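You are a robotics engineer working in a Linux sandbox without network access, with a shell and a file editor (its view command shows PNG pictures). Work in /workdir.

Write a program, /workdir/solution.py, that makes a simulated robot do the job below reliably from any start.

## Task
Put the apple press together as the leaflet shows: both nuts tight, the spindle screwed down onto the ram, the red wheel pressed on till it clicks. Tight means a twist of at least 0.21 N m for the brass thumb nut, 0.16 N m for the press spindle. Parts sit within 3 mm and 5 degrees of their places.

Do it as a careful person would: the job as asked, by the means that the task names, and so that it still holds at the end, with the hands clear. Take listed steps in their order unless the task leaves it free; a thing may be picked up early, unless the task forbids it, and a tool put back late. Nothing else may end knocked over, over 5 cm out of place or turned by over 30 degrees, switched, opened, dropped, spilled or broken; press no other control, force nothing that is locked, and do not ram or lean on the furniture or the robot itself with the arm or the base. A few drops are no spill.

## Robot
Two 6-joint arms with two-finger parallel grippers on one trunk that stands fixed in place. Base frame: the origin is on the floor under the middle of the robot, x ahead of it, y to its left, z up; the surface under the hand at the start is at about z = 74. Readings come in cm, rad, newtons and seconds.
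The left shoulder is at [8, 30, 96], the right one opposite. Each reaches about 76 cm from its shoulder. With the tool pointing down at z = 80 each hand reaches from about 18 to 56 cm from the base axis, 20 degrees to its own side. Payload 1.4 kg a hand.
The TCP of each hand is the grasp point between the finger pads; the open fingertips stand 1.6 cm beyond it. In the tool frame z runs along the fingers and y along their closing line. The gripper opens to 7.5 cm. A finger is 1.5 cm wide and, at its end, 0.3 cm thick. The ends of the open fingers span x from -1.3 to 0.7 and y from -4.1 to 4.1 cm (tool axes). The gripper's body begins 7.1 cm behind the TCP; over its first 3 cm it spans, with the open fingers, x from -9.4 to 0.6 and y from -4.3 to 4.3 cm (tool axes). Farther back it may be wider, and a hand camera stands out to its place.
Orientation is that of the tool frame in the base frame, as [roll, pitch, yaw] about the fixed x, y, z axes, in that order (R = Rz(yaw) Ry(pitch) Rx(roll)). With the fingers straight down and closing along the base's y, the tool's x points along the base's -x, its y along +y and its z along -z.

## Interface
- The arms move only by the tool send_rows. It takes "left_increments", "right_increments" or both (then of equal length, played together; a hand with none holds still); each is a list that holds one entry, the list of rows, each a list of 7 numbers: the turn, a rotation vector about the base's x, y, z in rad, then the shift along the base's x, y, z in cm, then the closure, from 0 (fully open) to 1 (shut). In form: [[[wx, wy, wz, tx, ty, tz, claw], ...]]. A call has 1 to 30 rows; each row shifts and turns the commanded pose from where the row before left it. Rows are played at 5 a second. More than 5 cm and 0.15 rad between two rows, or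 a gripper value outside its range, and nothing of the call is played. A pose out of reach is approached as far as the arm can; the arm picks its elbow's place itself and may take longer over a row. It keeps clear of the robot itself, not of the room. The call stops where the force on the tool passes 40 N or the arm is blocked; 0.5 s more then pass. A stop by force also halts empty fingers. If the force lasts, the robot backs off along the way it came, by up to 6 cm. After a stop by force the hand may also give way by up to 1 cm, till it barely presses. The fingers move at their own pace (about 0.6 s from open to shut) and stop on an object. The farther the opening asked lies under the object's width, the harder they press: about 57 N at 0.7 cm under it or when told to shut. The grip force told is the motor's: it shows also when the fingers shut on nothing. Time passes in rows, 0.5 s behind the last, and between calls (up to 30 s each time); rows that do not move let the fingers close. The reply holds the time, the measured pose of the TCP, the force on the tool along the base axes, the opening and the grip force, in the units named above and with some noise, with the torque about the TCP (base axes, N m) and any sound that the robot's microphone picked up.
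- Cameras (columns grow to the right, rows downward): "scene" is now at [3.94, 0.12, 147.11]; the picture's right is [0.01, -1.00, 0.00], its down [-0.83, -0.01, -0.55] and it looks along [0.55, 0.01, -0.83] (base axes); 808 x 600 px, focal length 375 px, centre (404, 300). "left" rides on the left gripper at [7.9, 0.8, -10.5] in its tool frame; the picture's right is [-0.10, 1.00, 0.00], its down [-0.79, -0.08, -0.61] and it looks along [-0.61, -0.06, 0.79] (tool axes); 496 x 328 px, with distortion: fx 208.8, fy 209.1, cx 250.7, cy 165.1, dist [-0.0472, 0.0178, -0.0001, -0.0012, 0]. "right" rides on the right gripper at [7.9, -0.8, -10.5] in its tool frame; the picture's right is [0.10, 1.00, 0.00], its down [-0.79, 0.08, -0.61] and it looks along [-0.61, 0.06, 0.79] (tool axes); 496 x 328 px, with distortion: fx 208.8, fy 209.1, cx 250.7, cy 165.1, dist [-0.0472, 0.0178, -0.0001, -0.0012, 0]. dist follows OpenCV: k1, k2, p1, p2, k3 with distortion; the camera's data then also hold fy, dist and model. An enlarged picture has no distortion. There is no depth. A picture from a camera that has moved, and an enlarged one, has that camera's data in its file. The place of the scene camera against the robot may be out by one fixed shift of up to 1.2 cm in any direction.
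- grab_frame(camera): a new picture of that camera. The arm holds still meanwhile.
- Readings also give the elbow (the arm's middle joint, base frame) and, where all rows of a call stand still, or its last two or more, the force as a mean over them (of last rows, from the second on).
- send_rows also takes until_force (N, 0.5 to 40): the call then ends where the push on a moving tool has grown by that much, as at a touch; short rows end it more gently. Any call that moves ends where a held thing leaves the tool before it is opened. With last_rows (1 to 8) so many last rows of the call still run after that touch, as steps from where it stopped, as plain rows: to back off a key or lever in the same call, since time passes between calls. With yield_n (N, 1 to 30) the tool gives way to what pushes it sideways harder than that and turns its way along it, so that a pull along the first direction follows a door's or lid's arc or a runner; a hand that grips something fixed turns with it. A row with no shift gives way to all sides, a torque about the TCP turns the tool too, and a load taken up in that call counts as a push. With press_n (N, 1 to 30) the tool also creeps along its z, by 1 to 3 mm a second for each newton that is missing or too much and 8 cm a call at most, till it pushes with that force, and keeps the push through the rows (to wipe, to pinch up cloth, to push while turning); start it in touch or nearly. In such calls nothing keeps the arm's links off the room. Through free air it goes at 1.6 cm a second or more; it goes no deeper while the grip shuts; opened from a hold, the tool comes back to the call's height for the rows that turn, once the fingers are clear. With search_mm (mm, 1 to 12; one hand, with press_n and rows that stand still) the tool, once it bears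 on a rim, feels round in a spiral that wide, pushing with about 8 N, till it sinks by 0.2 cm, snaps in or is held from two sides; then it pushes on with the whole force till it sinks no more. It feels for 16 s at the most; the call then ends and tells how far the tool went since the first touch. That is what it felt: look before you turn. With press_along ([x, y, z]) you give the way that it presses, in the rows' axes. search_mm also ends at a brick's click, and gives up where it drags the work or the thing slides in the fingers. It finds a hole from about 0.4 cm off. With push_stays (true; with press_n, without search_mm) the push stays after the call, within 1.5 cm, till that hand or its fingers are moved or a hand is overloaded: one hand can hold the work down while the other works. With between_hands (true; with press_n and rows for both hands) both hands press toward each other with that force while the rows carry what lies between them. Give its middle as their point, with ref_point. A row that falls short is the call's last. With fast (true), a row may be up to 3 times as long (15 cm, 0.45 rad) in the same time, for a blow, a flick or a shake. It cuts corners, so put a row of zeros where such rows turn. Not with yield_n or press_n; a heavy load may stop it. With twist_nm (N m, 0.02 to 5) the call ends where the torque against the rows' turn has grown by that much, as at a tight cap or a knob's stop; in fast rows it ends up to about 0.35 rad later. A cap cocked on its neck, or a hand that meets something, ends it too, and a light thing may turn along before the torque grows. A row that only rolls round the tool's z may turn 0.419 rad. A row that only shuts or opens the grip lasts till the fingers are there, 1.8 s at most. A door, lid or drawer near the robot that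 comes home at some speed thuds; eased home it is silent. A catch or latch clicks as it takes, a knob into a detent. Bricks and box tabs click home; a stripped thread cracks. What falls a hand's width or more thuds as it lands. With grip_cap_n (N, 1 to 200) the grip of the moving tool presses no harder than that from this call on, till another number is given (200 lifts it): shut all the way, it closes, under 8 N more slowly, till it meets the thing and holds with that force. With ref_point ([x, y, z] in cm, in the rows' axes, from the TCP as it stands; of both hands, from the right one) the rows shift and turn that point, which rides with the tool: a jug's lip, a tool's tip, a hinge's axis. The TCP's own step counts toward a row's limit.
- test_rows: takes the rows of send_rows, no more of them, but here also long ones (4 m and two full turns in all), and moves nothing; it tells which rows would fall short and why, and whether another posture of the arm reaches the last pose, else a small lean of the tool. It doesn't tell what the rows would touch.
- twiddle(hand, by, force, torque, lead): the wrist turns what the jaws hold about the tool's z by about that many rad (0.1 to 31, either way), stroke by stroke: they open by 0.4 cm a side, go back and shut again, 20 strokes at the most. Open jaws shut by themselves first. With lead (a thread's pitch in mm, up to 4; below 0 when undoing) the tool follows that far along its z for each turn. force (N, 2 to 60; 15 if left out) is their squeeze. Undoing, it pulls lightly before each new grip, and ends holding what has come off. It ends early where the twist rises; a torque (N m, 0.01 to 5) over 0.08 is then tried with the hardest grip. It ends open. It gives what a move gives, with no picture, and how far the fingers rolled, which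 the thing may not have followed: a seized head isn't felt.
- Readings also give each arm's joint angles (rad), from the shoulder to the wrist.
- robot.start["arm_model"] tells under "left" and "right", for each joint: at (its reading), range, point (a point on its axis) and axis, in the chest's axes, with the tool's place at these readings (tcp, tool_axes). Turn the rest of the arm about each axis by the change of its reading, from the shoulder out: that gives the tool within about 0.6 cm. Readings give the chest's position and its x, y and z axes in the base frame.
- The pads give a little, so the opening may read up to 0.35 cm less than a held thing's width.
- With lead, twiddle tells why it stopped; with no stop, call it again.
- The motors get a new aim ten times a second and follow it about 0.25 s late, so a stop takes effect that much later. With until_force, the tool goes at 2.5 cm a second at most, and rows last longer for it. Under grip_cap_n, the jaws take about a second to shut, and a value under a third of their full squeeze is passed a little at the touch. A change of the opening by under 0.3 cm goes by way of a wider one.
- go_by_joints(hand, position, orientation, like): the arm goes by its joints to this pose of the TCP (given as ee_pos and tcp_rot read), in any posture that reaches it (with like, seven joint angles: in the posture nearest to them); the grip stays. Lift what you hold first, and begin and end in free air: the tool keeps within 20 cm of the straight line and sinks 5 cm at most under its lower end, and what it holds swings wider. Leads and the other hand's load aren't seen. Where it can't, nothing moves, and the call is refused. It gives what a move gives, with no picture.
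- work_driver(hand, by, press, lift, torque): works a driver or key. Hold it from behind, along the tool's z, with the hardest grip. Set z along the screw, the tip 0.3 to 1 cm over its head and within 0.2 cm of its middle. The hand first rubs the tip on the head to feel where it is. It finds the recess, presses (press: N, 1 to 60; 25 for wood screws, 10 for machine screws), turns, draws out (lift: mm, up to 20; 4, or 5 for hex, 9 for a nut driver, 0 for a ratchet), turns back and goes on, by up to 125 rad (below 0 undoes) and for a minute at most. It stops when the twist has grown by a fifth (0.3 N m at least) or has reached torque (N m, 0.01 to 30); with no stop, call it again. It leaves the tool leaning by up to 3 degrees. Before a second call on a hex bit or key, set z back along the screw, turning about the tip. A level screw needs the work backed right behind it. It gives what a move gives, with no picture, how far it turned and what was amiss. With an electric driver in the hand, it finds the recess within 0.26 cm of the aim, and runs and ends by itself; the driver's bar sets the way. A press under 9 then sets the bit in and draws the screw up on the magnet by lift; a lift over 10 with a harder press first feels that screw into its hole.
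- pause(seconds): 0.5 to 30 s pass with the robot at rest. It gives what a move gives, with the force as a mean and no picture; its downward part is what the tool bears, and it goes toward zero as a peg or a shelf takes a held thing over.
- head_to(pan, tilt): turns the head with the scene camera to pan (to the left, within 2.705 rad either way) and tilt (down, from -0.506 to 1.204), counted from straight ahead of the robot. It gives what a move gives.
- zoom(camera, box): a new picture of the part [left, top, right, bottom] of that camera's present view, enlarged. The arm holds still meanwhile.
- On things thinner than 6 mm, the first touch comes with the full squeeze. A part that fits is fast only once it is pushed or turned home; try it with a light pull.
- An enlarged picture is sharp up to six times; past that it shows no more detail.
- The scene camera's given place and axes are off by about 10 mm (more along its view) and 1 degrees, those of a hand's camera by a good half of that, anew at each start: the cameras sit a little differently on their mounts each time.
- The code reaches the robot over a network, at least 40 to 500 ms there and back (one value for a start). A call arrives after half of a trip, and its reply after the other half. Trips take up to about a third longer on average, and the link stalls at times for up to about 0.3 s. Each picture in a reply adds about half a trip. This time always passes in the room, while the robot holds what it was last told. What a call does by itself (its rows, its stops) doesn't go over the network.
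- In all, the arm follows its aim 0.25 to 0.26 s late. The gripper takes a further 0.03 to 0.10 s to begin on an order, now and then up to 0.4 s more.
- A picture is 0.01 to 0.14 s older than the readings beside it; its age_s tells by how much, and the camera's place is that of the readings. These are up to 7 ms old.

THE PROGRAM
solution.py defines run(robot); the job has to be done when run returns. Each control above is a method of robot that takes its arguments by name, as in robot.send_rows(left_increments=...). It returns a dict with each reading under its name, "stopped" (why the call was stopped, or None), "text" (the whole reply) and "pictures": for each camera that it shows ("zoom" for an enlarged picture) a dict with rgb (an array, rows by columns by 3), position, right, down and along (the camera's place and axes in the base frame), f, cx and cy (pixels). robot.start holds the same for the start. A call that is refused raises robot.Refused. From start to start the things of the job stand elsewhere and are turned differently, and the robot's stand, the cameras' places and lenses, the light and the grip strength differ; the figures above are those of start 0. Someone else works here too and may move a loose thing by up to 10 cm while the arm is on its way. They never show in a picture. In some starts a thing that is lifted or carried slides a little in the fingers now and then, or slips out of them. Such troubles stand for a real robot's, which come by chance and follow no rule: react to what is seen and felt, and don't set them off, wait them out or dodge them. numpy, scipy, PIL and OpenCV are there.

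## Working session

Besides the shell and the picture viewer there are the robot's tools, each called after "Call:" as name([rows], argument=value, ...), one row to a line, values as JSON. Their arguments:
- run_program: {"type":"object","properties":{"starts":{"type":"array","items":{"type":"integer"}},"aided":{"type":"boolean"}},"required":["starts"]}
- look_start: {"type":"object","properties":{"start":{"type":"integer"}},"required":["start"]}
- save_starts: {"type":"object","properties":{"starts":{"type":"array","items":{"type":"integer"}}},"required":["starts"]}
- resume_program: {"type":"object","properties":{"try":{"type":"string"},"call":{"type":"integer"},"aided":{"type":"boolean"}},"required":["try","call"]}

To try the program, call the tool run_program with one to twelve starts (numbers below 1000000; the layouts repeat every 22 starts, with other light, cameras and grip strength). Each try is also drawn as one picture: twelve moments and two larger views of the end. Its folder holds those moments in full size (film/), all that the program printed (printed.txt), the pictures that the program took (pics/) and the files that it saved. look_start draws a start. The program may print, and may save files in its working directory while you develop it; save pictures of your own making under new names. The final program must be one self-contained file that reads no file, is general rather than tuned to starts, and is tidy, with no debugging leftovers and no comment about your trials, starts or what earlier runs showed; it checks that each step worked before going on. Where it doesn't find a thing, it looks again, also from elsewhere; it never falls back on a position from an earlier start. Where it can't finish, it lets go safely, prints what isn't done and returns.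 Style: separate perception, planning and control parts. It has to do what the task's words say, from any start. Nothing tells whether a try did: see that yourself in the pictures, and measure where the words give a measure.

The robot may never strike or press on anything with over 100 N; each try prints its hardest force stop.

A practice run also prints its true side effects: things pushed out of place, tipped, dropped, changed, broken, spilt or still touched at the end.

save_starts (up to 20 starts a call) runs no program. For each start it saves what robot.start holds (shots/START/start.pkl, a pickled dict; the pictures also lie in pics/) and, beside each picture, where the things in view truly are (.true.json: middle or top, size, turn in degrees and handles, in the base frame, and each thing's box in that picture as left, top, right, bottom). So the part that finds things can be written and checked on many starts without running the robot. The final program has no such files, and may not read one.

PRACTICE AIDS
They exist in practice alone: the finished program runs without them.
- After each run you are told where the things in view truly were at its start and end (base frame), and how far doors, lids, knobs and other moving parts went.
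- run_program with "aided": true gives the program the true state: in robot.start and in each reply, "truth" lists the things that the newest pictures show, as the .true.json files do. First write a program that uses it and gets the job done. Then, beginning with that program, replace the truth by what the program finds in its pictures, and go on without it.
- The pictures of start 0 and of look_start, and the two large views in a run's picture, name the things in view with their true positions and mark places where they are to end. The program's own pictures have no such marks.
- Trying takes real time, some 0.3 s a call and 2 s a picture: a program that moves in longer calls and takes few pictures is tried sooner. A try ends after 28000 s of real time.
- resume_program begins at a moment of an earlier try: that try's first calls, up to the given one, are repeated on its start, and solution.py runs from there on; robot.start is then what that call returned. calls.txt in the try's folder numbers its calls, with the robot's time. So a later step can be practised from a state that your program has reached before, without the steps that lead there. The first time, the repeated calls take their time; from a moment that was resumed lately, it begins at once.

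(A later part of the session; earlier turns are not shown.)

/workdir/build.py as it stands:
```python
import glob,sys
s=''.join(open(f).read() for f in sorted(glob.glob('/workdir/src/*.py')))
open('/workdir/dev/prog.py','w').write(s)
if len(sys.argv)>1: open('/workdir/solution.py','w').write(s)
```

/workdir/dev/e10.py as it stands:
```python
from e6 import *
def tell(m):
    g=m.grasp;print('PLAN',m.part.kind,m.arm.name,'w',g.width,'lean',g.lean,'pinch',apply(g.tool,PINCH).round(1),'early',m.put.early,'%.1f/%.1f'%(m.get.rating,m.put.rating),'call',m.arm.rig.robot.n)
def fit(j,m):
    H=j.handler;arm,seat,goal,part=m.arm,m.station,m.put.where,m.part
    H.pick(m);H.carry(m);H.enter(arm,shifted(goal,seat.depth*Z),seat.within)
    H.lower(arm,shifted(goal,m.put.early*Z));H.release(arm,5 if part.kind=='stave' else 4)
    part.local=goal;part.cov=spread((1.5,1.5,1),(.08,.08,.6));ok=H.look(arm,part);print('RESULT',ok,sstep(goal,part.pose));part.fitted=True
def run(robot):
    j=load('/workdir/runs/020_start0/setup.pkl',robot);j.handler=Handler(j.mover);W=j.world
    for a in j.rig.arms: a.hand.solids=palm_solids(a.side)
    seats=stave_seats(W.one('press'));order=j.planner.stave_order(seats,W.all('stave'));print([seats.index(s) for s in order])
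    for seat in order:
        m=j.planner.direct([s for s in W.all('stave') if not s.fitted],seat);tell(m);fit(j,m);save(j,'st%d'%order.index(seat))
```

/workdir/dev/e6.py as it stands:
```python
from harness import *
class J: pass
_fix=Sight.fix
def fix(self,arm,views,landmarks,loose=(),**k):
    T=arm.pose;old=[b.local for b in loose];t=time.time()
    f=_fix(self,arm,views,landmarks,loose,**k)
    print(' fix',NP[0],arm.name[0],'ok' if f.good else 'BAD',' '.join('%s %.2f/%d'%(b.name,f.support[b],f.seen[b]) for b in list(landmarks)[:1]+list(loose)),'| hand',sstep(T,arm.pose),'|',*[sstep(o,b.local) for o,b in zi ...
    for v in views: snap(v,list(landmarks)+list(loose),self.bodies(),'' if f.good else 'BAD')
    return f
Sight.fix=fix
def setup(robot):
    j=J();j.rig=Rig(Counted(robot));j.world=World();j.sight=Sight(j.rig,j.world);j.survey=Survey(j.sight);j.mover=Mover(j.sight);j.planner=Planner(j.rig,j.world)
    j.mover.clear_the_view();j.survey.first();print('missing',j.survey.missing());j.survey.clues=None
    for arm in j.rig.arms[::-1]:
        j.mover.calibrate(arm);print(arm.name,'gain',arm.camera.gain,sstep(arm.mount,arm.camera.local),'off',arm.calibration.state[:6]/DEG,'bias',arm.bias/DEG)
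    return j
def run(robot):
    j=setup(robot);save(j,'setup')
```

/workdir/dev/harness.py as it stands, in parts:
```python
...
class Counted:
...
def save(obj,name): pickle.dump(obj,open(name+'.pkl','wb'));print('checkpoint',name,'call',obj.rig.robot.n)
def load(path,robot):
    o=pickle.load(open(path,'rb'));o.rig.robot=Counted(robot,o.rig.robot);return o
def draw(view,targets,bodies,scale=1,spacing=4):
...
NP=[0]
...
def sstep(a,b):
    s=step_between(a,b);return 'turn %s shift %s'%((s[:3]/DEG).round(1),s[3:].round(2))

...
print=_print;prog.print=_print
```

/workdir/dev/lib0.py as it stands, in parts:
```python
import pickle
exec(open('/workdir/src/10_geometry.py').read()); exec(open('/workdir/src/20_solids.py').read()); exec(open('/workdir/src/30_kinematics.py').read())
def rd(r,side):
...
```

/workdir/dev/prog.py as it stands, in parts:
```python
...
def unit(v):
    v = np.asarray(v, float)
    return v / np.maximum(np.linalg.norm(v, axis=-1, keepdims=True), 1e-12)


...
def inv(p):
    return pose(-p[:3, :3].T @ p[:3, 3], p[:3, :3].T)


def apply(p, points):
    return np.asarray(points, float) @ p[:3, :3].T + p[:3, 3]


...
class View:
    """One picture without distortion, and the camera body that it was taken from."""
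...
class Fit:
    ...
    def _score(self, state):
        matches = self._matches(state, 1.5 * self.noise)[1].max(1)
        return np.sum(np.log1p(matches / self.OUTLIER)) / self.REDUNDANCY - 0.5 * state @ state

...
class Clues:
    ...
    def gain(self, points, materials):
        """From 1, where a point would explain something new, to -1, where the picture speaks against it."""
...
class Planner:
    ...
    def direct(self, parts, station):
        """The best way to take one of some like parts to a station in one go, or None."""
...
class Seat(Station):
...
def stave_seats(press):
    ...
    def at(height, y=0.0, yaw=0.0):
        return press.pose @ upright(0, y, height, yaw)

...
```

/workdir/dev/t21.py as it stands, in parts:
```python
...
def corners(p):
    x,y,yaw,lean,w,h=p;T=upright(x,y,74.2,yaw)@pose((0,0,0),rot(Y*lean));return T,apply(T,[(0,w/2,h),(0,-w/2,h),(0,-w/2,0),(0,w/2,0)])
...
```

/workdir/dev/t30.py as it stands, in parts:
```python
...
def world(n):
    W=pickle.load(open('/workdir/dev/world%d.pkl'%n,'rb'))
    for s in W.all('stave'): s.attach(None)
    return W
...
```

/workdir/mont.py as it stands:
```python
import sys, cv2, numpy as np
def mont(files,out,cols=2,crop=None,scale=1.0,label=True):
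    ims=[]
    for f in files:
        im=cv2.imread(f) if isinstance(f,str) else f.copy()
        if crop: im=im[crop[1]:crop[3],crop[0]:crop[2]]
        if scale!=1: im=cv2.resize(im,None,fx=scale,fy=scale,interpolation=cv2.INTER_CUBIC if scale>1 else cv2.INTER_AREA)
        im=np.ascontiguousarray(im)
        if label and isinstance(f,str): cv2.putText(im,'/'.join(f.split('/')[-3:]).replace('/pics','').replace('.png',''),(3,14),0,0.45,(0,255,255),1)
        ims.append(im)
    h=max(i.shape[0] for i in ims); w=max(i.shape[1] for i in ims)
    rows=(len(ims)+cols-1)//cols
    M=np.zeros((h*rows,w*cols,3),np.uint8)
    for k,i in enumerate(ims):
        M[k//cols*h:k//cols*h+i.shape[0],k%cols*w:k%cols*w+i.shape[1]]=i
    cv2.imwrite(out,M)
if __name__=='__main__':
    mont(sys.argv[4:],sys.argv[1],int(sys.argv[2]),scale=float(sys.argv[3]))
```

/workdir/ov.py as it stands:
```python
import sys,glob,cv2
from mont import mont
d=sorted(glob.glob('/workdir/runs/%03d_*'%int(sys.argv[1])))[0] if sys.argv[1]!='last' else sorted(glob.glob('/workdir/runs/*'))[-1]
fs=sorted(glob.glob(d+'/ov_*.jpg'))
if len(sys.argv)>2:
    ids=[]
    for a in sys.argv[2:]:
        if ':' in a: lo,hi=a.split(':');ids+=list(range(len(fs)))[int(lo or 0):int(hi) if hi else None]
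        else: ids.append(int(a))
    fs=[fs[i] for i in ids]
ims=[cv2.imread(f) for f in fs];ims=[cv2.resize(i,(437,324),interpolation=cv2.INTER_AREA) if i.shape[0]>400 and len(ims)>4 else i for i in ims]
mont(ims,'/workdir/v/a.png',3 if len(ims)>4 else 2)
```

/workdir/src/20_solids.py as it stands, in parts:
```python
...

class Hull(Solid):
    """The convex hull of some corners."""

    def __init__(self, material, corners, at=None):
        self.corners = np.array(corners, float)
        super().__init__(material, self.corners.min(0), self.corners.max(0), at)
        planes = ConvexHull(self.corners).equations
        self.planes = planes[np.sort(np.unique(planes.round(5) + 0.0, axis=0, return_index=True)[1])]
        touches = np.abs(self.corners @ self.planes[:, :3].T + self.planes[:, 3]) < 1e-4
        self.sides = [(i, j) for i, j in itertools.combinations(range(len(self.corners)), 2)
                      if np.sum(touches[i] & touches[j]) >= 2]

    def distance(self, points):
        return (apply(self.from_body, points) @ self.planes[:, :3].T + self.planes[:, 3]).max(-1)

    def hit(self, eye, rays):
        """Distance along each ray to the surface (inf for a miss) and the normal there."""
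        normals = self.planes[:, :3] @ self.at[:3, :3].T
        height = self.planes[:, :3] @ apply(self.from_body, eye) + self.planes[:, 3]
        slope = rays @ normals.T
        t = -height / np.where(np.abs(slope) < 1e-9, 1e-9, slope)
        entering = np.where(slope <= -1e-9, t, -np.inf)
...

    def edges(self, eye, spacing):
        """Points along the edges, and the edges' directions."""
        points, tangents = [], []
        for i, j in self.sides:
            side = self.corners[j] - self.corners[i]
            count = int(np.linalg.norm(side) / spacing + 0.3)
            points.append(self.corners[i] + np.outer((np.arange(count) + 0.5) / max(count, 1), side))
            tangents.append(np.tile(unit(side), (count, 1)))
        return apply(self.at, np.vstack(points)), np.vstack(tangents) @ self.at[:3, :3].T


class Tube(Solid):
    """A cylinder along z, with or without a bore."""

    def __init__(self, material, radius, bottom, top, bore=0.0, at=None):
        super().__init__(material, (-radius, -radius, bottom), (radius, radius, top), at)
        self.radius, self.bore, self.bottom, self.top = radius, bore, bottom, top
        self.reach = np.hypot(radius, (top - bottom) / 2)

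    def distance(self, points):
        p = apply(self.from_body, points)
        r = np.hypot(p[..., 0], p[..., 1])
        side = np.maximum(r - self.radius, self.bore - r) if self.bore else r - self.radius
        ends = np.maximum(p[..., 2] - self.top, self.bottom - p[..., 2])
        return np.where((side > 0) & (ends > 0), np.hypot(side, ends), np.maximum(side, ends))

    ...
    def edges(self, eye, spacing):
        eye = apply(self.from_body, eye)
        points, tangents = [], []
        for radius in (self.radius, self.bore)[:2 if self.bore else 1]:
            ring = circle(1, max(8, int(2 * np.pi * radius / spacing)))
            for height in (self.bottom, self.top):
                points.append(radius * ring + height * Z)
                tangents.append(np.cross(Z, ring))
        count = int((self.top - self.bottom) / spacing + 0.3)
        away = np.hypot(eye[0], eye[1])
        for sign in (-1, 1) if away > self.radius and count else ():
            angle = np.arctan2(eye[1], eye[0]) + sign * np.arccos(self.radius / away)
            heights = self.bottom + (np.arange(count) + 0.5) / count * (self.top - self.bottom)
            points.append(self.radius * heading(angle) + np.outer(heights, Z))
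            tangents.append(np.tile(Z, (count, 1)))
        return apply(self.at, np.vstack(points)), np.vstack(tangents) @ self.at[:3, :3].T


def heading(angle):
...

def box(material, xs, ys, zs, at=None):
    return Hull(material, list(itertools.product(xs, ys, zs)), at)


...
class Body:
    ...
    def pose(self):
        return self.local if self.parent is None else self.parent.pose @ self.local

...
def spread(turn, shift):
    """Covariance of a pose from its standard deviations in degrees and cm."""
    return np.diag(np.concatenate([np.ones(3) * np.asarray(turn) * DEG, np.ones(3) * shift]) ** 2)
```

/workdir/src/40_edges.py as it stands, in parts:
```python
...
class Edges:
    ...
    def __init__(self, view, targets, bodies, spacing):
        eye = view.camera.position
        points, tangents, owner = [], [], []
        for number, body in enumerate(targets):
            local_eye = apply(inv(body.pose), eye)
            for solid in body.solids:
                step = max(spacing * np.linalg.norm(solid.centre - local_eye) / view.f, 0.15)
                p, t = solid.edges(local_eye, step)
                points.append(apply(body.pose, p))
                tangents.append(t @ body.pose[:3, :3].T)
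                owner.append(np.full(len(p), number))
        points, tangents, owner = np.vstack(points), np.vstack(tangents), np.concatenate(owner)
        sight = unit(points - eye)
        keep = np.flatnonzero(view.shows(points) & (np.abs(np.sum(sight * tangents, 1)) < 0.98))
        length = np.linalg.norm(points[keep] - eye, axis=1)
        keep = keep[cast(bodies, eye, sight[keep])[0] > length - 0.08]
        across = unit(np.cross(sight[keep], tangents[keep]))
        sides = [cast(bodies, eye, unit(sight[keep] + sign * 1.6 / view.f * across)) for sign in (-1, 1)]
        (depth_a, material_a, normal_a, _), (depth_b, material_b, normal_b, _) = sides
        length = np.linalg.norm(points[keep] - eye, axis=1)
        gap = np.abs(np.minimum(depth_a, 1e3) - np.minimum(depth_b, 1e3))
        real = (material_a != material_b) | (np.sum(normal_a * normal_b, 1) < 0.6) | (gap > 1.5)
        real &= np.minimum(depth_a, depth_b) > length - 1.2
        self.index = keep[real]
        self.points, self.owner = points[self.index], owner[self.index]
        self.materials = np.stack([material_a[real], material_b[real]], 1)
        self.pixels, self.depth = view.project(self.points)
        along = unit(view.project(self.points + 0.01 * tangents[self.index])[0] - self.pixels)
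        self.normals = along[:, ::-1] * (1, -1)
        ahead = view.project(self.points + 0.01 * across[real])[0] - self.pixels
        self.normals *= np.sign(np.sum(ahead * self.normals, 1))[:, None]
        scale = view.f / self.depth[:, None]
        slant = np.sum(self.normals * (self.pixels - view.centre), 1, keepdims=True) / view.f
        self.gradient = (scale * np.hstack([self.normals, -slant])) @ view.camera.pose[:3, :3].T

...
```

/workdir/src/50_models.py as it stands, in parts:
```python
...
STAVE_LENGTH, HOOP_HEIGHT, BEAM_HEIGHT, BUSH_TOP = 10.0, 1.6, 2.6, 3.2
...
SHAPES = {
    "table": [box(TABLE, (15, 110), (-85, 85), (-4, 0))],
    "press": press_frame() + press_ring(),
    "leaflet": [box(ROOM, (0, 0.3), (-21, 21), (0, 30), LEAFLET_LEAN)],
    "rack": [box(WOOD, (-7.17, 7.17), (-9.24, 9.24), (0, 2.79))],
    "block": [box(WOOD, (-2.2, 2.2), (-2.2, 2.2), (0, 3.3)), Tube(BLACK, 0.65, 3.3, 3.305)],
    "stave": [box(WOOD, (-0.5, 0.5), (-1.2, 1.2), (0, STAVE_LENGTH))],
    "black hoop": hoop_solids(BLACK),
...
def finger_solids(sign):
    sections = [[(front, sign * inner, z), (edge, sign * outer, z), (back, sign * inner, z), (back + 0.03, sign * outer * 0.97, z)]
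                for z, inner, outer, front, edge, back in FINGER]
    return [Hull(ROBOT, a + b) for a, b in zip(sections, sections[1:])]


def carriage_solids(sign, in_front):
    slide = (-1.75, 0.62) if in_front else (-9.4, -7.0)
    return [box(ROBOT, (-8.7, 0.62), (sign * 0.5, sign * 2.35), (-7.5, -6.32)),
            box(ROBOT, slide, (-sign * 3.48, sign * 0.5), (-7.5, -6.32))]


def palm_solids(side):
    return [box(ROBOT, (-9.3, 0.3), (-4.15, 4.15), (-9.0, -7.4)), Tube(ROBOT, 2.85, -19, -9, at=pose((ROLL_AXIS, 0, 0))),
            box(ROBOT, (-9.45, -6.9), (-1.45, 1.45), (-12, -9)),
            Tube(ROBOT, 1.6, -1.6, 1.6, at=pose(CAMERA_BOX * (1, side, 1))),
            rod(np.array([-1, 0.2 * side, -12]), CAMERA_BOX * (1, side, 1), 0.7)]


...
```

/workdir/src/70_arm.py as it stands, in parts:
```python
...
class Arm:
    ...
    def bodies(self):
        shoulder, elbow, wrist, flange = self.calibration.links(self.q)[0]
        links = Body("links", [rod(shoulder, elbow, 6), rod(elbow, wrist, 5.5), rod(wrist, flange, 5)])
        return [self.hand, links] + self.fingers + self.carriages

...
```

View /workdir/v/a.png

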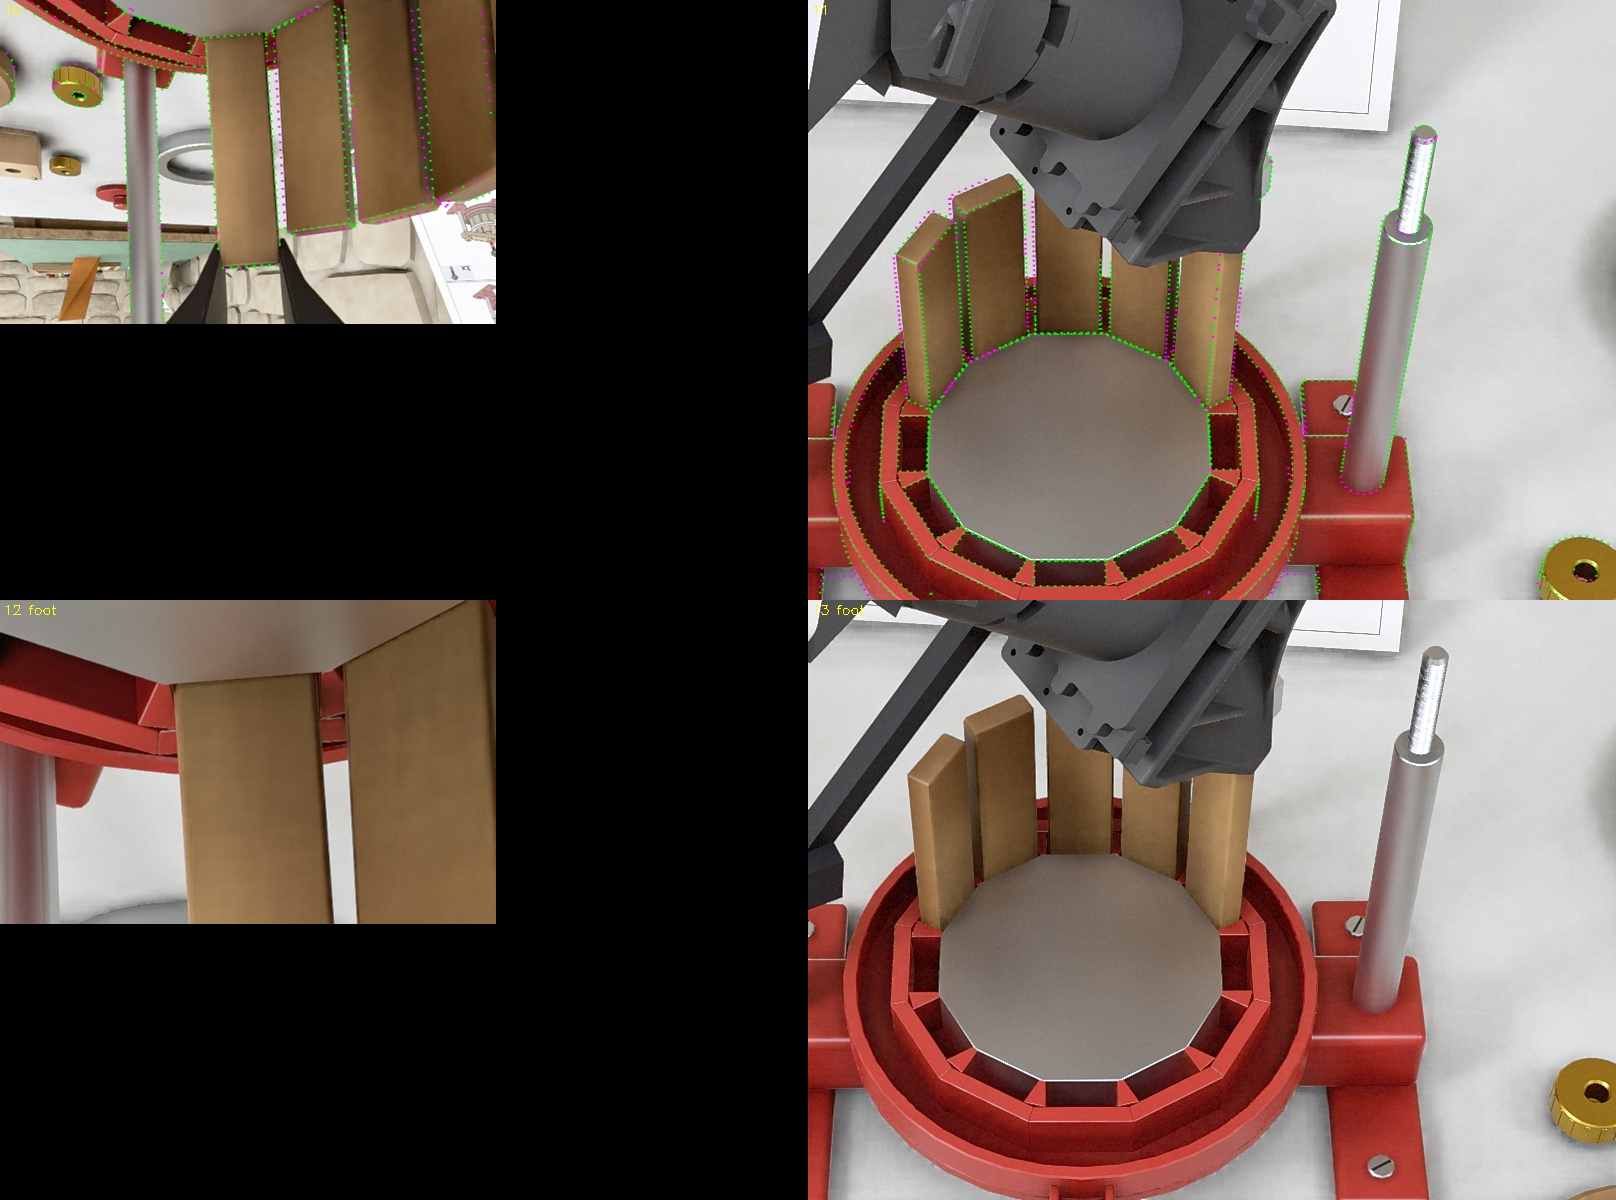

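```bash
cd /workdir && ls runs/029_start0/pics | head -40; python3 -c "
import cv2
im=cv2.imread('runs/029_start0/ov_013.jpg')[70:230,80:260]
a=cv2.imread('runs/029_start0/ov_012.jpg')[40:200,150:400]
import numpy as np
cv2.imwrite('v/a.png',np.hstack([cv2.resize(im,None,fx=4,fy=4,interpolation=cv2.INTER_CUBIC),cv2.resize(a,None,fx=4,fy=4,interpolation=cv2.INTER_CUBIC)]))"
```

```text
236_zoom.json
236_zoom.png
240_zoom.json
240_zoom.png
241_zoom.json
241_zoom.png
249_zoom.json
249_zoom.png
250_zoom.json
250_zoom.png
253_zoom.json
253_zoom.png
254_zoom.json
254_zoom.png
259_zoom.json
259_zoom.png
260_zoom.json
260_zoom.png
267_zoom.json
267_zoom.png
268_zoom.json
268_zoom.png
273_zoom.json
273_zoom.png
274_zoom.json
274_zoom.png
275_zoom.json
275_zoom.png
276_zoom.json
276_zoom.png
278_zoom.json
278_zoom.png
279_zoom.json
279_zoom.png
280_zoom.json
280_zoom.png
281_zoom.json
281_zoom.png
283_zoom.json
283_zoom.png
```

View /workdir/v/a.png

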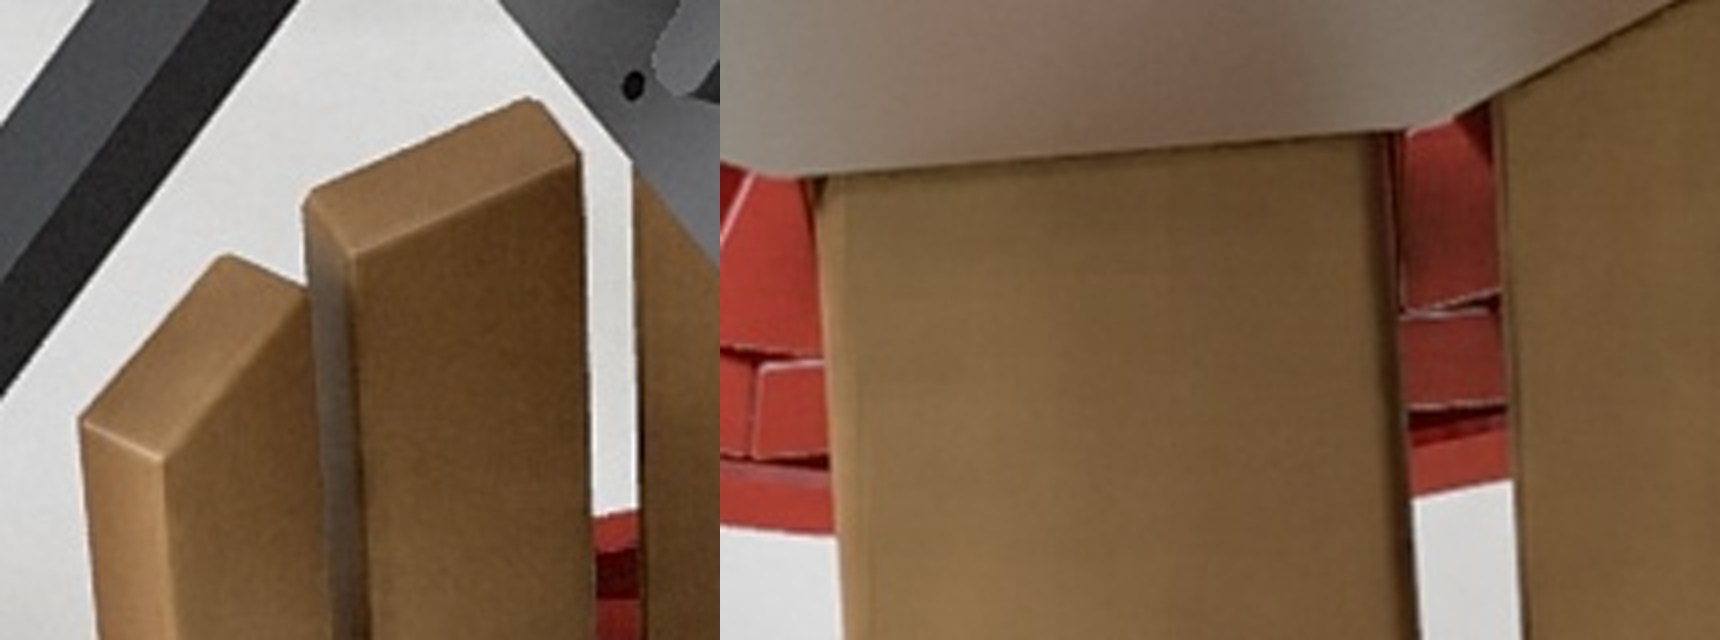

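```bash
cd /workdir && python3 - <<'EOF'
import re
p='src/20_solids.py';s=open(p).read()
old=s[s.index('class Hull(Solid):'):s.index('    def distance(self, points):\n        return (apply(self.from_body')]
new='''class Hull(Solid):
    """The convex hull of some corners; its edges may be bevelled."""

    def __init__(self, material, corners, at=None, bevel=0.0):
        self.corners, self.bevel = np.array(corners, float), bevel
        super().__init__(material, self.corners.min(0), self.corners.max(0), at)
        planes = ConvexHull(self.corners).equations
        self.planes = planes[np.sort(np.unique(planes.round(5) + 0.0, axis=0, return_index=True)[1])]
        touches = np.abs(self.corners @ self.planes[:, :3].T + self.planes[:, 3]) < 1e-4
        self.sides = np.array([(i, j, *np.flatnonzero(touches[i] & touches[j])[:2])
                               for i, j in itertools.combinations(range(len(self.corners)), 2)
                               if np.sum(touches[i] & touches[j]) >= 2])

'''
s=s.replace(old,new)
old=s[s.index('    def edges(self, eye, spacing):\n        """Points along'):s.index('class Tube(Solid):')]
new='''    def edges(self, eye, spacing):
        """Points along the sharp edges, the edges' directions, and the steps from there to the edges as they are seen."""
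        starts, spans = self.corners[self.sides[:, 0]], self.corners[self.sides[:, 1]] - self.corners[self.sides[:, 0]]
        counts = (np.linalg.norm(spans, axis=1) / spacing + 0.3).astype(int)
        side = np.repeat(np.arange(len(counts)), counts)
        share = (np.cumsum(counts)[side] - np.arange(len(side)) - 0.5) / counts[side]
        points = apply(self.at, starts[side] + share[:, None] * spans[side])
        first, second = (self.planes[self.sides[side, k], :3] @ self.at[:3, :3].T for k in (2, 3))
        a, b = (np.sum(normal * (eye - points), 1, keepdims=True) for normal in (first, second))
        insets = -self.bevel * np.where(a * b > 0, (first + second) / 2, np.where(np.abs(a) > np.abs(b), first, second))
        return points, unit(spans[side]) @ self.at[:3, :3].T, insets


'''
s=s.replace(old,new)
s=s.replace('''            tangents.append(np.tile(Z, (count, 1)))
        return apply(self.at, np.vstack(points)), np.vstack(tangents) @ self.at[:3, :3].T
''','''            tangents.append(np.tile(Z, (count, 1)))
        points = apply(self.at, np.vstack(points))
        return points, np.vstack(tangents) @ self.at[:3, :3].T, np.zeros_like(points)
''')
s=s.replace('''def box(material, xs, ys, zs, at=None):
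    return Hull(material, list(itertools.product(xs, ys, zs)), at)''','''def box(material, xs, ys, zs, at=None, bevel=0.0):
    return Hull(material, list(itertools.product(xs, ys, zs)), at, bevel)''')
open(p,'w').write(s)
p='src/40_edges.py';s=open(p).read()
s=s.replace('''        points, tangents, owner = [], [], []
        for number, body in enumerate(targets):
            local_eye = apply(inv(body.pose), eye)
            for solid in body.solids:
                step = max(spacing * np.linalg.norm(solid.centre - local_eye) / view.f, 0.15)
                p, t = solid.edges(local_eye, step)
                points.append(apply(body.pose, p))
                tangents.append(t @ body.pose[:3, :3].T)
                owner.append(np.full(len(p), number))
        points, tangents, owner = np.vstack(points), np.vstack(tangents), np.concatenate(owner)
''','''        pieces = []
        for number, body in enumerate(targets):
            where = body.pose
            local_eye = apply(inv(where), eye)
            for solid in body.solids:
                step = max(spacing * np.linalg.norm(solid.centre - local_eye) / view.f, 0.15)
                p, t, insets = solid.edges(local_eye, step)
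                pieces.append((apply(where, p), t @ where[:3, :3].T, insets @ where[:3, :3].T, np.full(len(p), number)))
        points, tangents, insets, owner = map(np.concatenate, zip(*pieces))
''')
s=s.replace('''        self.index = keep[real]
        self.points, self.owner = points[self.index], owner[self.index]
''','''        keep = keep[real]
        self.points, self.owner = points[keep] + insets[keep], owner[keep]
''').replace('0.01 * tangents[self.index]','0.01 * tangents[keep]')
open(p,'w').write(s)
p='src/50_models.py';s=open(p).read()
s=s.replace('''(0, STAVE_LENGTH))],''','''(0, STAVE_LENGTH), bevel=0.1)],''')
open(p,'w').write(s)
p='dev/harness.py';s=open(p).read()
s=s.replace('''    o=pickle.load(open(path,'rb'));o.rig.robot=Counted(robot,o.rig.robot);return o''','''    o=pickle.load(open(path,'rb'));o.rig.robot=Counted(robot,o.rig.robot);fresh(o);return o
def fresh(o):
    for p in o.world.parts+[o.world.table]: p.solids=SHAPES[p.kind]
    for a in o.rig.arms:
        a.hand.solids=palm_solids(a.side)
        for sign,f,c in zip((-1,1),a.fingers,a.carriages): f.solids=finger_solids(sign);c.solids=carriage_solids(sign,sign==a.side)''')
open(p,'w').write(s)
EOF
grep -n "\.index\b" src/*.py dev/harness.py; python3 build.py; cat > dev/t40.py <<'EOF'
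from harness import *
import json
from PIL import Image
def pic(path):
    d=json.load(open(path+'.json'));d['rgb']=np.array(Image.open(path+'.png').convert('RGB'));return d
o=pickle.load(open('/workdir/runs/029_start0/held.pkl','rb'));fresh(o)
print(json.load(open('/workdir/runs/029_start0/pics/240_zoom.json')))
EOF
cd dev && python3 t40.py; sed -n 200,220p ../runs/029_start0/calls.txt | cut -c1-150
```

```text
src/40_edges.py:266:        k = 6 * self.free.index(body)
{'position': [30.74, 29.8, 91.23], 'right': [0.0519, 0.9966, 0.0636], 'down': [-0.0239, -0.0623, 0.9978], 'along': [0.9984, -0.0533, 0.0206], 'f': 550.0, 'cx': 272.8, 'cy': 446.3, 'age_s': 0.042}
200 370.9 s zoom
201 377.6 s send_rows
202 378.6 s go_by_joints
203 378.9 s zoom
204 379.3 s zoom
205 380.7 s send_rows
206 381.7 s send_rows
207 384.1 s send_rows
208 385.1 s send_rows
209 386.3 s send_rows
210 388.6 s send_rows
211 394.2 s send_rows
212 394.5 s zoom
213 394.9 s zoom
214 398.0 s send_rows
215 398.3 s zoom
216 398.7 s zoom
217 400.4 s send_rows
218 401.4 s send_rows
219 402.4 s send_rows
220 403.4 s send_rows
```

```bash
cd /workdir && df -h . | tail -1; du -sh runs; python3 - <<'EOF'
p='dev/e6.py';s=open(p).read()
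s=s.replace('''    T=arm.pose;old=''','''    if DUMP[0]: pickle.dump((self,arm,views,landmarks,loose),open('fx_%03d.pkl'%NP[0],'wb'))
    T=arm.pose;old=''')
s=s.replace('''class J: pass''','''class J: pass
DUMP=[False]
def _gs(v):
    d=dict(v.__dict__);d['image']=cv2.imencode('.png',np.clip(v.image*255/v.camera.gain+.5,0,255).astype('uint8'))[1];d['gain']=v.camera.gain.copy();return d
def _ss(v,d):
    v.__dict__.update(d)
    if 'gain' in d: v.image=(cv2.imdecode(d['image'],1)*d['gain']/255).astype(np.float32)
View.__getstate__=_gs;View.__setstate__=_ss''')
open(p,'w').write(s)
EOF
cat > dev/e11.py <<'EOF'
from e10 import *
def run(robot):
    DUMP[0]=True
    j=load('/workdir/runs/028_start0/st3.pkl',robot);W=j.world;H=j.handler
    seats=stave_seats(W.one('press'))
    for k in (10,9,8):
        m=j.planner.direct([s for s in W.all('stave') if not s.fitted],seats[k]);tell(m);fit(j,m);save(j,'st%d'%k)
EOF
```

```text
/dev/vda        252G  2.3G   79G   3% /
688M	runs
```

Call:
resume_program(try="028_start0", call=200)

```text
start 0: the program ran to its end; ended at 524 s after 91 calls; force stops 0; side effects: none; picture: runs/030_start0/film.png
truly, at the start (base frame, cm): oak stave middle [34.3, 33.3, 79.6], turned -90.0 degrees; oak stave middle [34.3, 29.1, 79.6], turned -90.0 degrees; oak stave middle [34.3, 24.9, 79.6], turned -90.0 degrees; oak stave middle [34.3, 20.7, 79.6], turned -90.0 degrees; oak stave middle [39.5, 33.3, 79.6], turned -90.0 degrees; oak stave middle [39.5, 29.1, 79.6], turned -90.0 degrees; oak stave middle [39.5, 24.9, 79.6], turned -90.0 degrees; oak stave middle [39.5, 20.7, 79.6], turned -90.0 degrees; oak stave middle [44.7, 33.3, 79.6], turned -90.0 degrees; oak stave middle [44.7, 29.1, 79.6], turned -90.0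 degrees; oak stave middle [44.7, 24.9, 79.6], turned -90.0 degrees; oak stave middle [44.7, 20.7, 79.6], turned -90.0 degrees; black hoop middle [58.7, 24.9, 74.8], turned 89.0 degrees; flanged hoop middle [63.2, -29.2, 74.8], turned 173.0 degrees; pressing ram middle [40.4, -19.7, 78.9], turned 99.0 degrees; cross beam middle [30.8, -25.8, 75.6], turned -90.0 degrees
truly, at the end (base frame, cm): oak stave middle [34.3, 33.3, 79.6], turned -90.0 degrees; oak stave middle [34.3, 29.1, 79.6], turned -90.0 degrees; oak stave middle [49.2, -4.9, 83.0], turned 149.0 degrees; oak stave middle [52.0, -5.6, 83.0], turned 180.0 degrees; oak stave middle [56.8, -2.8, 83.0], turned -120.0 degrees; oak stave middle [57.6, 0.0, 83.0], turned -90.0 degrees; oak stave middle [54.8, 4.9, 83.0], turned -32.0 degrees; oak stave middle [56.8, 2.8, 83.0], turned -60.0 degrees; oak stave middle [44.7, 33.3, 79.6], turned -90.0 degrees; oak stave middle [54.8, -4.9, 83.0], turned -151.0 degrees; oak stave middle [44.7, 24.9, 79.6], turned -90.0 degrees; oak stave middle [44.7, 20.7, 79.6], turned -90.0 degrees; black hoop middle [58.7, 24.9, 74.8], turned 89.0 degrees; flanged hoop middle [63.2, -29.2, 74.8], turned 173.0 degrees; pressing ram middle [40.4, -19.7, 78.9], turned 99.0 degrees; cross beam middle [30.8, -25.8, 75.6], turned -90.0 degrees
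```

```bash
cd /workdir && cut -c1-220 runs/030_start0/log.txt
```

```text
PLAN stave left w 2.4 lean -50 pinch [0.  0.  9.8] early 1.2 -0.2/-0.8 call 200
 fix 0 l ok rack 1.00/181 stave 0.99/217 | hand turn [-0.1  0.1 -0.1] shift [-0.05  0.02  0.  ] | turn [ 0.   0.  -2.5] shift [ 0.03  0.   -0.  ] 0.2s
 fix 2 l ok press 0.92/688 stave 0.79/191 | hand turn [ 0.1 -0.   0. ] shift [ 0.05  0.03 -0.02] | turn [-0.8  0.8 -0.8] shift [-0.18 -0.03  0.01] 0.3s
 fix 4 l ok press 0.90/1143 stave 0.79/176 | hand turn [-0.1 -0.1  0.2] shift [-0.03  0.03  0.03] | turn [-0.3 -0.1 -0.2] shift [ 0.03  0.01 -0.05] 0.3s
 fix 6 l ok press 0.92/1339 stave 0.78/174 | hand turn [ 0. -0.  0.] shift [-0.   -0.01 -0.08] | turn [ 0.2 -0.1  0.2] shift [-0.02  0.    0.04] 0.3s
 fix 8 l ok press 0.92/1382 stave 0.76/169 | hand turn [-0.1 -0.   0. ] shift [ 0.01 -0.03  0.06] | turn [0.1 0.  0.1] shift [ 0.05 -0.    0.01] 0.3s
 fix 10 l ok press 0.93/1384 stave 0.79/177 | hand turn [-0.1 -0.1  0.1] shift [0.06 0.03 0.05] | turn [ 0.  -0.  -0.1] shift [ 0.07 -0.01  0.06] 0.3s
   before dip [-0.06 -0.01] [-0.17 -0.19 -0.03] h 0.80
   after dip [-0.04 -0.01  1.22] [-0.93 -1.58 -0.01]
   lowered [-0.12  0.05  0.49] [-0.07 -0.01 -0.06]
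 fix 12 l ok press 0.92/1515 stave 0.99/230 | hand turn [-0.1 -0.  -0. ] shift [-0.04  0.11 -0.04] | turn [-0.   0.1 -0.1] shift [ 0.06 -0.04 -0.1 ] 0.3s
RESULT True turn [-0.   0.1 -0.1] shift [ 0.06 -0.04 -0.1 ]
checkpoint st10 call 239
PLAN stave right w 1.0 lean -40 pinch [0.  0.  8.2] early 0 -0.0/-0.2 call 239
 fix 14 r ok rack 0.99/371 stave 0.97/250 | hand turn [-0.2 -0.1  0. ] shift [-0.11 -0.13 -0.17] | turn [ 0.   0.  -2.1] shift [0.06 0.01 0.  ] 0.2s
 fix 16 r ok press 0.95/800 stave 0.95/230 | hand turn [ 0.  -0.  -0.1] shift [ 0.04  0.01 -0.03] | turn [0.2 1.  0.5] shift [ 0.05 -0.01 -0.06] 0.3s
 fix 18 r ok press 0.94/1305 stave 0.96/200 | hand turn [-0. -0. -0.] shift [ 0.11 -0.05 -0.04] | turn [-0.1 -0.  -0.4] shift [ 0.02 -0.01 -0.02] 0.4s
 fix 20 r ok press 0.93/1329 stave 0.85/178 | hand turn [ 0.1 -0.1  0.1] shift [0.02 0.04 0.03] | turn [ 0.2 -0.3  0.1] shift [-0.01 -0.01 -0.  ] 0.4s
 fix 22 r ok press 0.92/1292 stave 0.91/169 | hand turn [-0.1  0.  -0. ] shift [-0.02 -0.01 -0.03] | turn [-0.2  0.  -0.2] shift [0.   0.01 0.01] 0.3s
   before dip [0.03 0.02] [ 0.01 -0.14 -0.26] h 0.74
   after dip [0.06 0.09 1.22] [ 0.99 -1.54 -0.15]
   lowered [-0.1   0.05  0.07] [0.01 0.18 0.09]
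 fix 24 r ok press 0.88/1433 stave 0.96/248 | hand turn [ 0.1  0.  -0.1] shift [ 0.01  0.03 -0.03] | turn [0.  0.3 0.1] shift [ 0.   -0.01 -0.04] 0.4s
RESULT True turn [0.  0.3 0.1] shift [ 0.   -0.01 -0.04]
checkpoint st9 call 268
PLAN stave right w 1.0 lean -50 pinch [0.  0.  8.2] early 0 -0.0/-0.3 call 268
 fix 26 r ok rack 0.98/372 stave 0.99/255 | hand turn [ 0.1 -0.1 -0.2] shift [ 0.01 -0.01 -0.03] | turn [ 0.   0.  -1.4] shift [0.05 0.03 0.  ] 0.2s
 fix 28 r ok press 0.90/865 stave 0.93/163 | hand turn [ 0.1 -0.   0.2] shift [ 0.02 -0.03  0.04] | turn [-1.3 -0.2 -0.7] shift [-0.15  0.03 -0.  ] 0.3s
 fix 30 r ok press 0.88/764 stave 0.80/103 | hand turn [ 0.1 -0.1 -0. ] shift [ 0.06 -0.11 -0.01] | turn [ 0.1 -0.   0.1] shift [ 0.02 -0.01 -0.06] 0.3s
 fix 32 r ok press 0.86/802 stave 0.73/89 | hand turn [ 0.  -0.1  0. ] shift [-0.    0.02 -0.06] | turn [ 0.  -0.2 -0. ] shift [-0.01 -0.02 -0.  ] 0.4s
   before dip [ 0.03 -0.05] [ 0.04 -0.04 -0.16] h 0.66
   after dip [0.08 0.05 1.35] [ 1.32 -1.34  0.01]
   lowered [-0.06  0.09  0.03] [ 0.52 -0.05 -0.21]
 fix 34 r ok press 0.88/953 stave 0.77/140 | hand turn [ 0.  -0.   0.2] shift [0.02 0.03 0.03] | turn [-0.2 -0.3  0.2] shift [ 0.01 -0.03 -0.03] 0.3s
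RESULT True turn [-0.2 -0.3  0.2] shift [ 0.01 -0.03 -0.03]
checkpoint st8 call 291
```

```bash
cd /workdir && cat > dev/t40.py <<'EOF'
from e6 import *
import e6
def get(n,run=30):
    import glob
    return pickle.load(open(glob.glob('/workdir/runs/%03d_*/fx_%03d.pkl'%(run,n))[0],'rb'))
if __name__=='__main__':
  for n in (0,14,26,12,24,34):
    for b in (0,.06,.1,.14,.18):
        S,arm,views,lm,loose=get(n)
        for p in S.world.all('stave'): p.solids[0].bevel=b
        p=loose[0];old=p.local
        p.cov=spread((1,1,4),.15)
        f=Fit(views,[*lm,*loose],S.bodies(),[arm.hand,*loose],passes=4)
        print(n,b,'%.2f'%f.support[p],sstep(old,p.local),'score %.1f'%f._score(f.state))
EOF
cd dev; python3 t40.py; cd ..; python3 ov.py 30 2:6
```

```text
0 0 0.98 turn [-0.2  0.5 -5.4] shift [-0.02 -0.05 -0.03] score 627.2
0 0.06 0.99 turn [-0.2  0.4 -4. ] shift [-0.02 -0.03 -0.02] score 702.5
0 0.1 0.99 turn [-0.1  0.4 -2.9] shift [-0.02 -0.02 -0.01] score 738.6
0 0.14 0.99 turn [-0.1  0.4 -1.9] shift [-0.03 -0.02 -0.01] score 748.4
0 0.18 0.97 turn [-0.1  0.5 -0.6] shift [-0.05 -0.02 -0.  ] score 740.2
14 0 0.91 turn [ 0.1 -0.3 -3.3] shift [ 0.13  0.06 -0.01] score 350.6
14 0.06 0.95 turn [ 0.2 -0.2 -4.2] shift [0.14 0.06 0.02] score 397.0
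14 0.1 0.96 turn [ 0.1  0.1 -2.6] shift [0.07 0.03 0.02] score 418.9
14 0.14 0.98 turn [ 0.   0.2 -1.7] shift [0.04 0.01 0.01] score 425.4
14 0.18 0.98 turn [ 0.1 -0.1 -0.8] shift [0.05 0.02 0.01] score 426.6
26 0 0.95 turn [ 0.1 -0.  -3. ] shift [0.08 0.07 0.02] score 331.2
26 0.06 0.97 turn [ 0.3 -0.  -2.6] shift [0.07 0.07 0.02] score 371.6
26 0.1 0.98 turn [ 0.1  0.2 -1.8] shift [0.03 0.04 0.02] score 389.7
26 0.14 0.99 turn [ 0.1  0.1 -0.7] shift [0.03 0.04 0.01] score 403.8
26 0.18 0.98 turn [ 0.2 -0.   0.1] shift [0.04 0.04 0.02] score 406.2
12 0 0.90 turn [-0.1  0.2 -4.6] shift [ 0.   -0.04 -0.08] score 973.6
12 0.06 0.94 turn [-0.1  0.1 -2.5] shift [ 0.04 -0.04 -0.09] score 999.8
12 0.1 0.99 turn [-0.1 -0.1 -0. ] shift [ 0.08 -0.04 -0.1 ] score 1007.1
12 0.14 0.99 turn [-0.1 -0.1  1. ] shift [ 0.08 -0.04 -0.08] score 1005.7
12 0.18 0.99 turn [-0.1  0.1  1.6] shift [ 0.08 -0.04 -0.08] score 998.6
24 0 0.97 turn [-0.2  0.6  0.2] shift [-0.03 -0.03 -0.07] score 1005.5
24 0.06 0.96 turn [-0.1  0.4  0.2] shift [-0.   -0.02 -0.05] score 1030.7
24 0.1 0.97 turn [-0.   0.3  0.2] shift [ 0.   -0.01 -0.03] score 1038.3
24 0.14 0.97 turn [0.  0.1 0.3] shift [ 0.03 -0.01 -0.03] score 1033.6
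24 0.18 0.96 turn [-0.   0.   0.2] shift [ 0.03 -0.02 -0.01] score 1019.1
34 0 0.74 turn [ 0.3  0.2 -0.3] shift [ 0.1  -0.02 -0.09] score 585.1
34 0.06 0.77 turn [ 0.1 -0.1  0.1] shift [ 0.05 -0.02 -0.06] score 594.7
34 0.1 0.77 turn [-0.2 -0.3  0.2] shift [ 0.   -0.03 -0.03] score 598.9
34 0.14 0.77 turn [-0.4 -0.4  0.4] shift [-0.05 -0.03 -0.01] score 596.6
34 0.18 0.76 turn [-0.5 -0.5  0.3] shift [-0.12 -0.03  0.03] score 582.3
```

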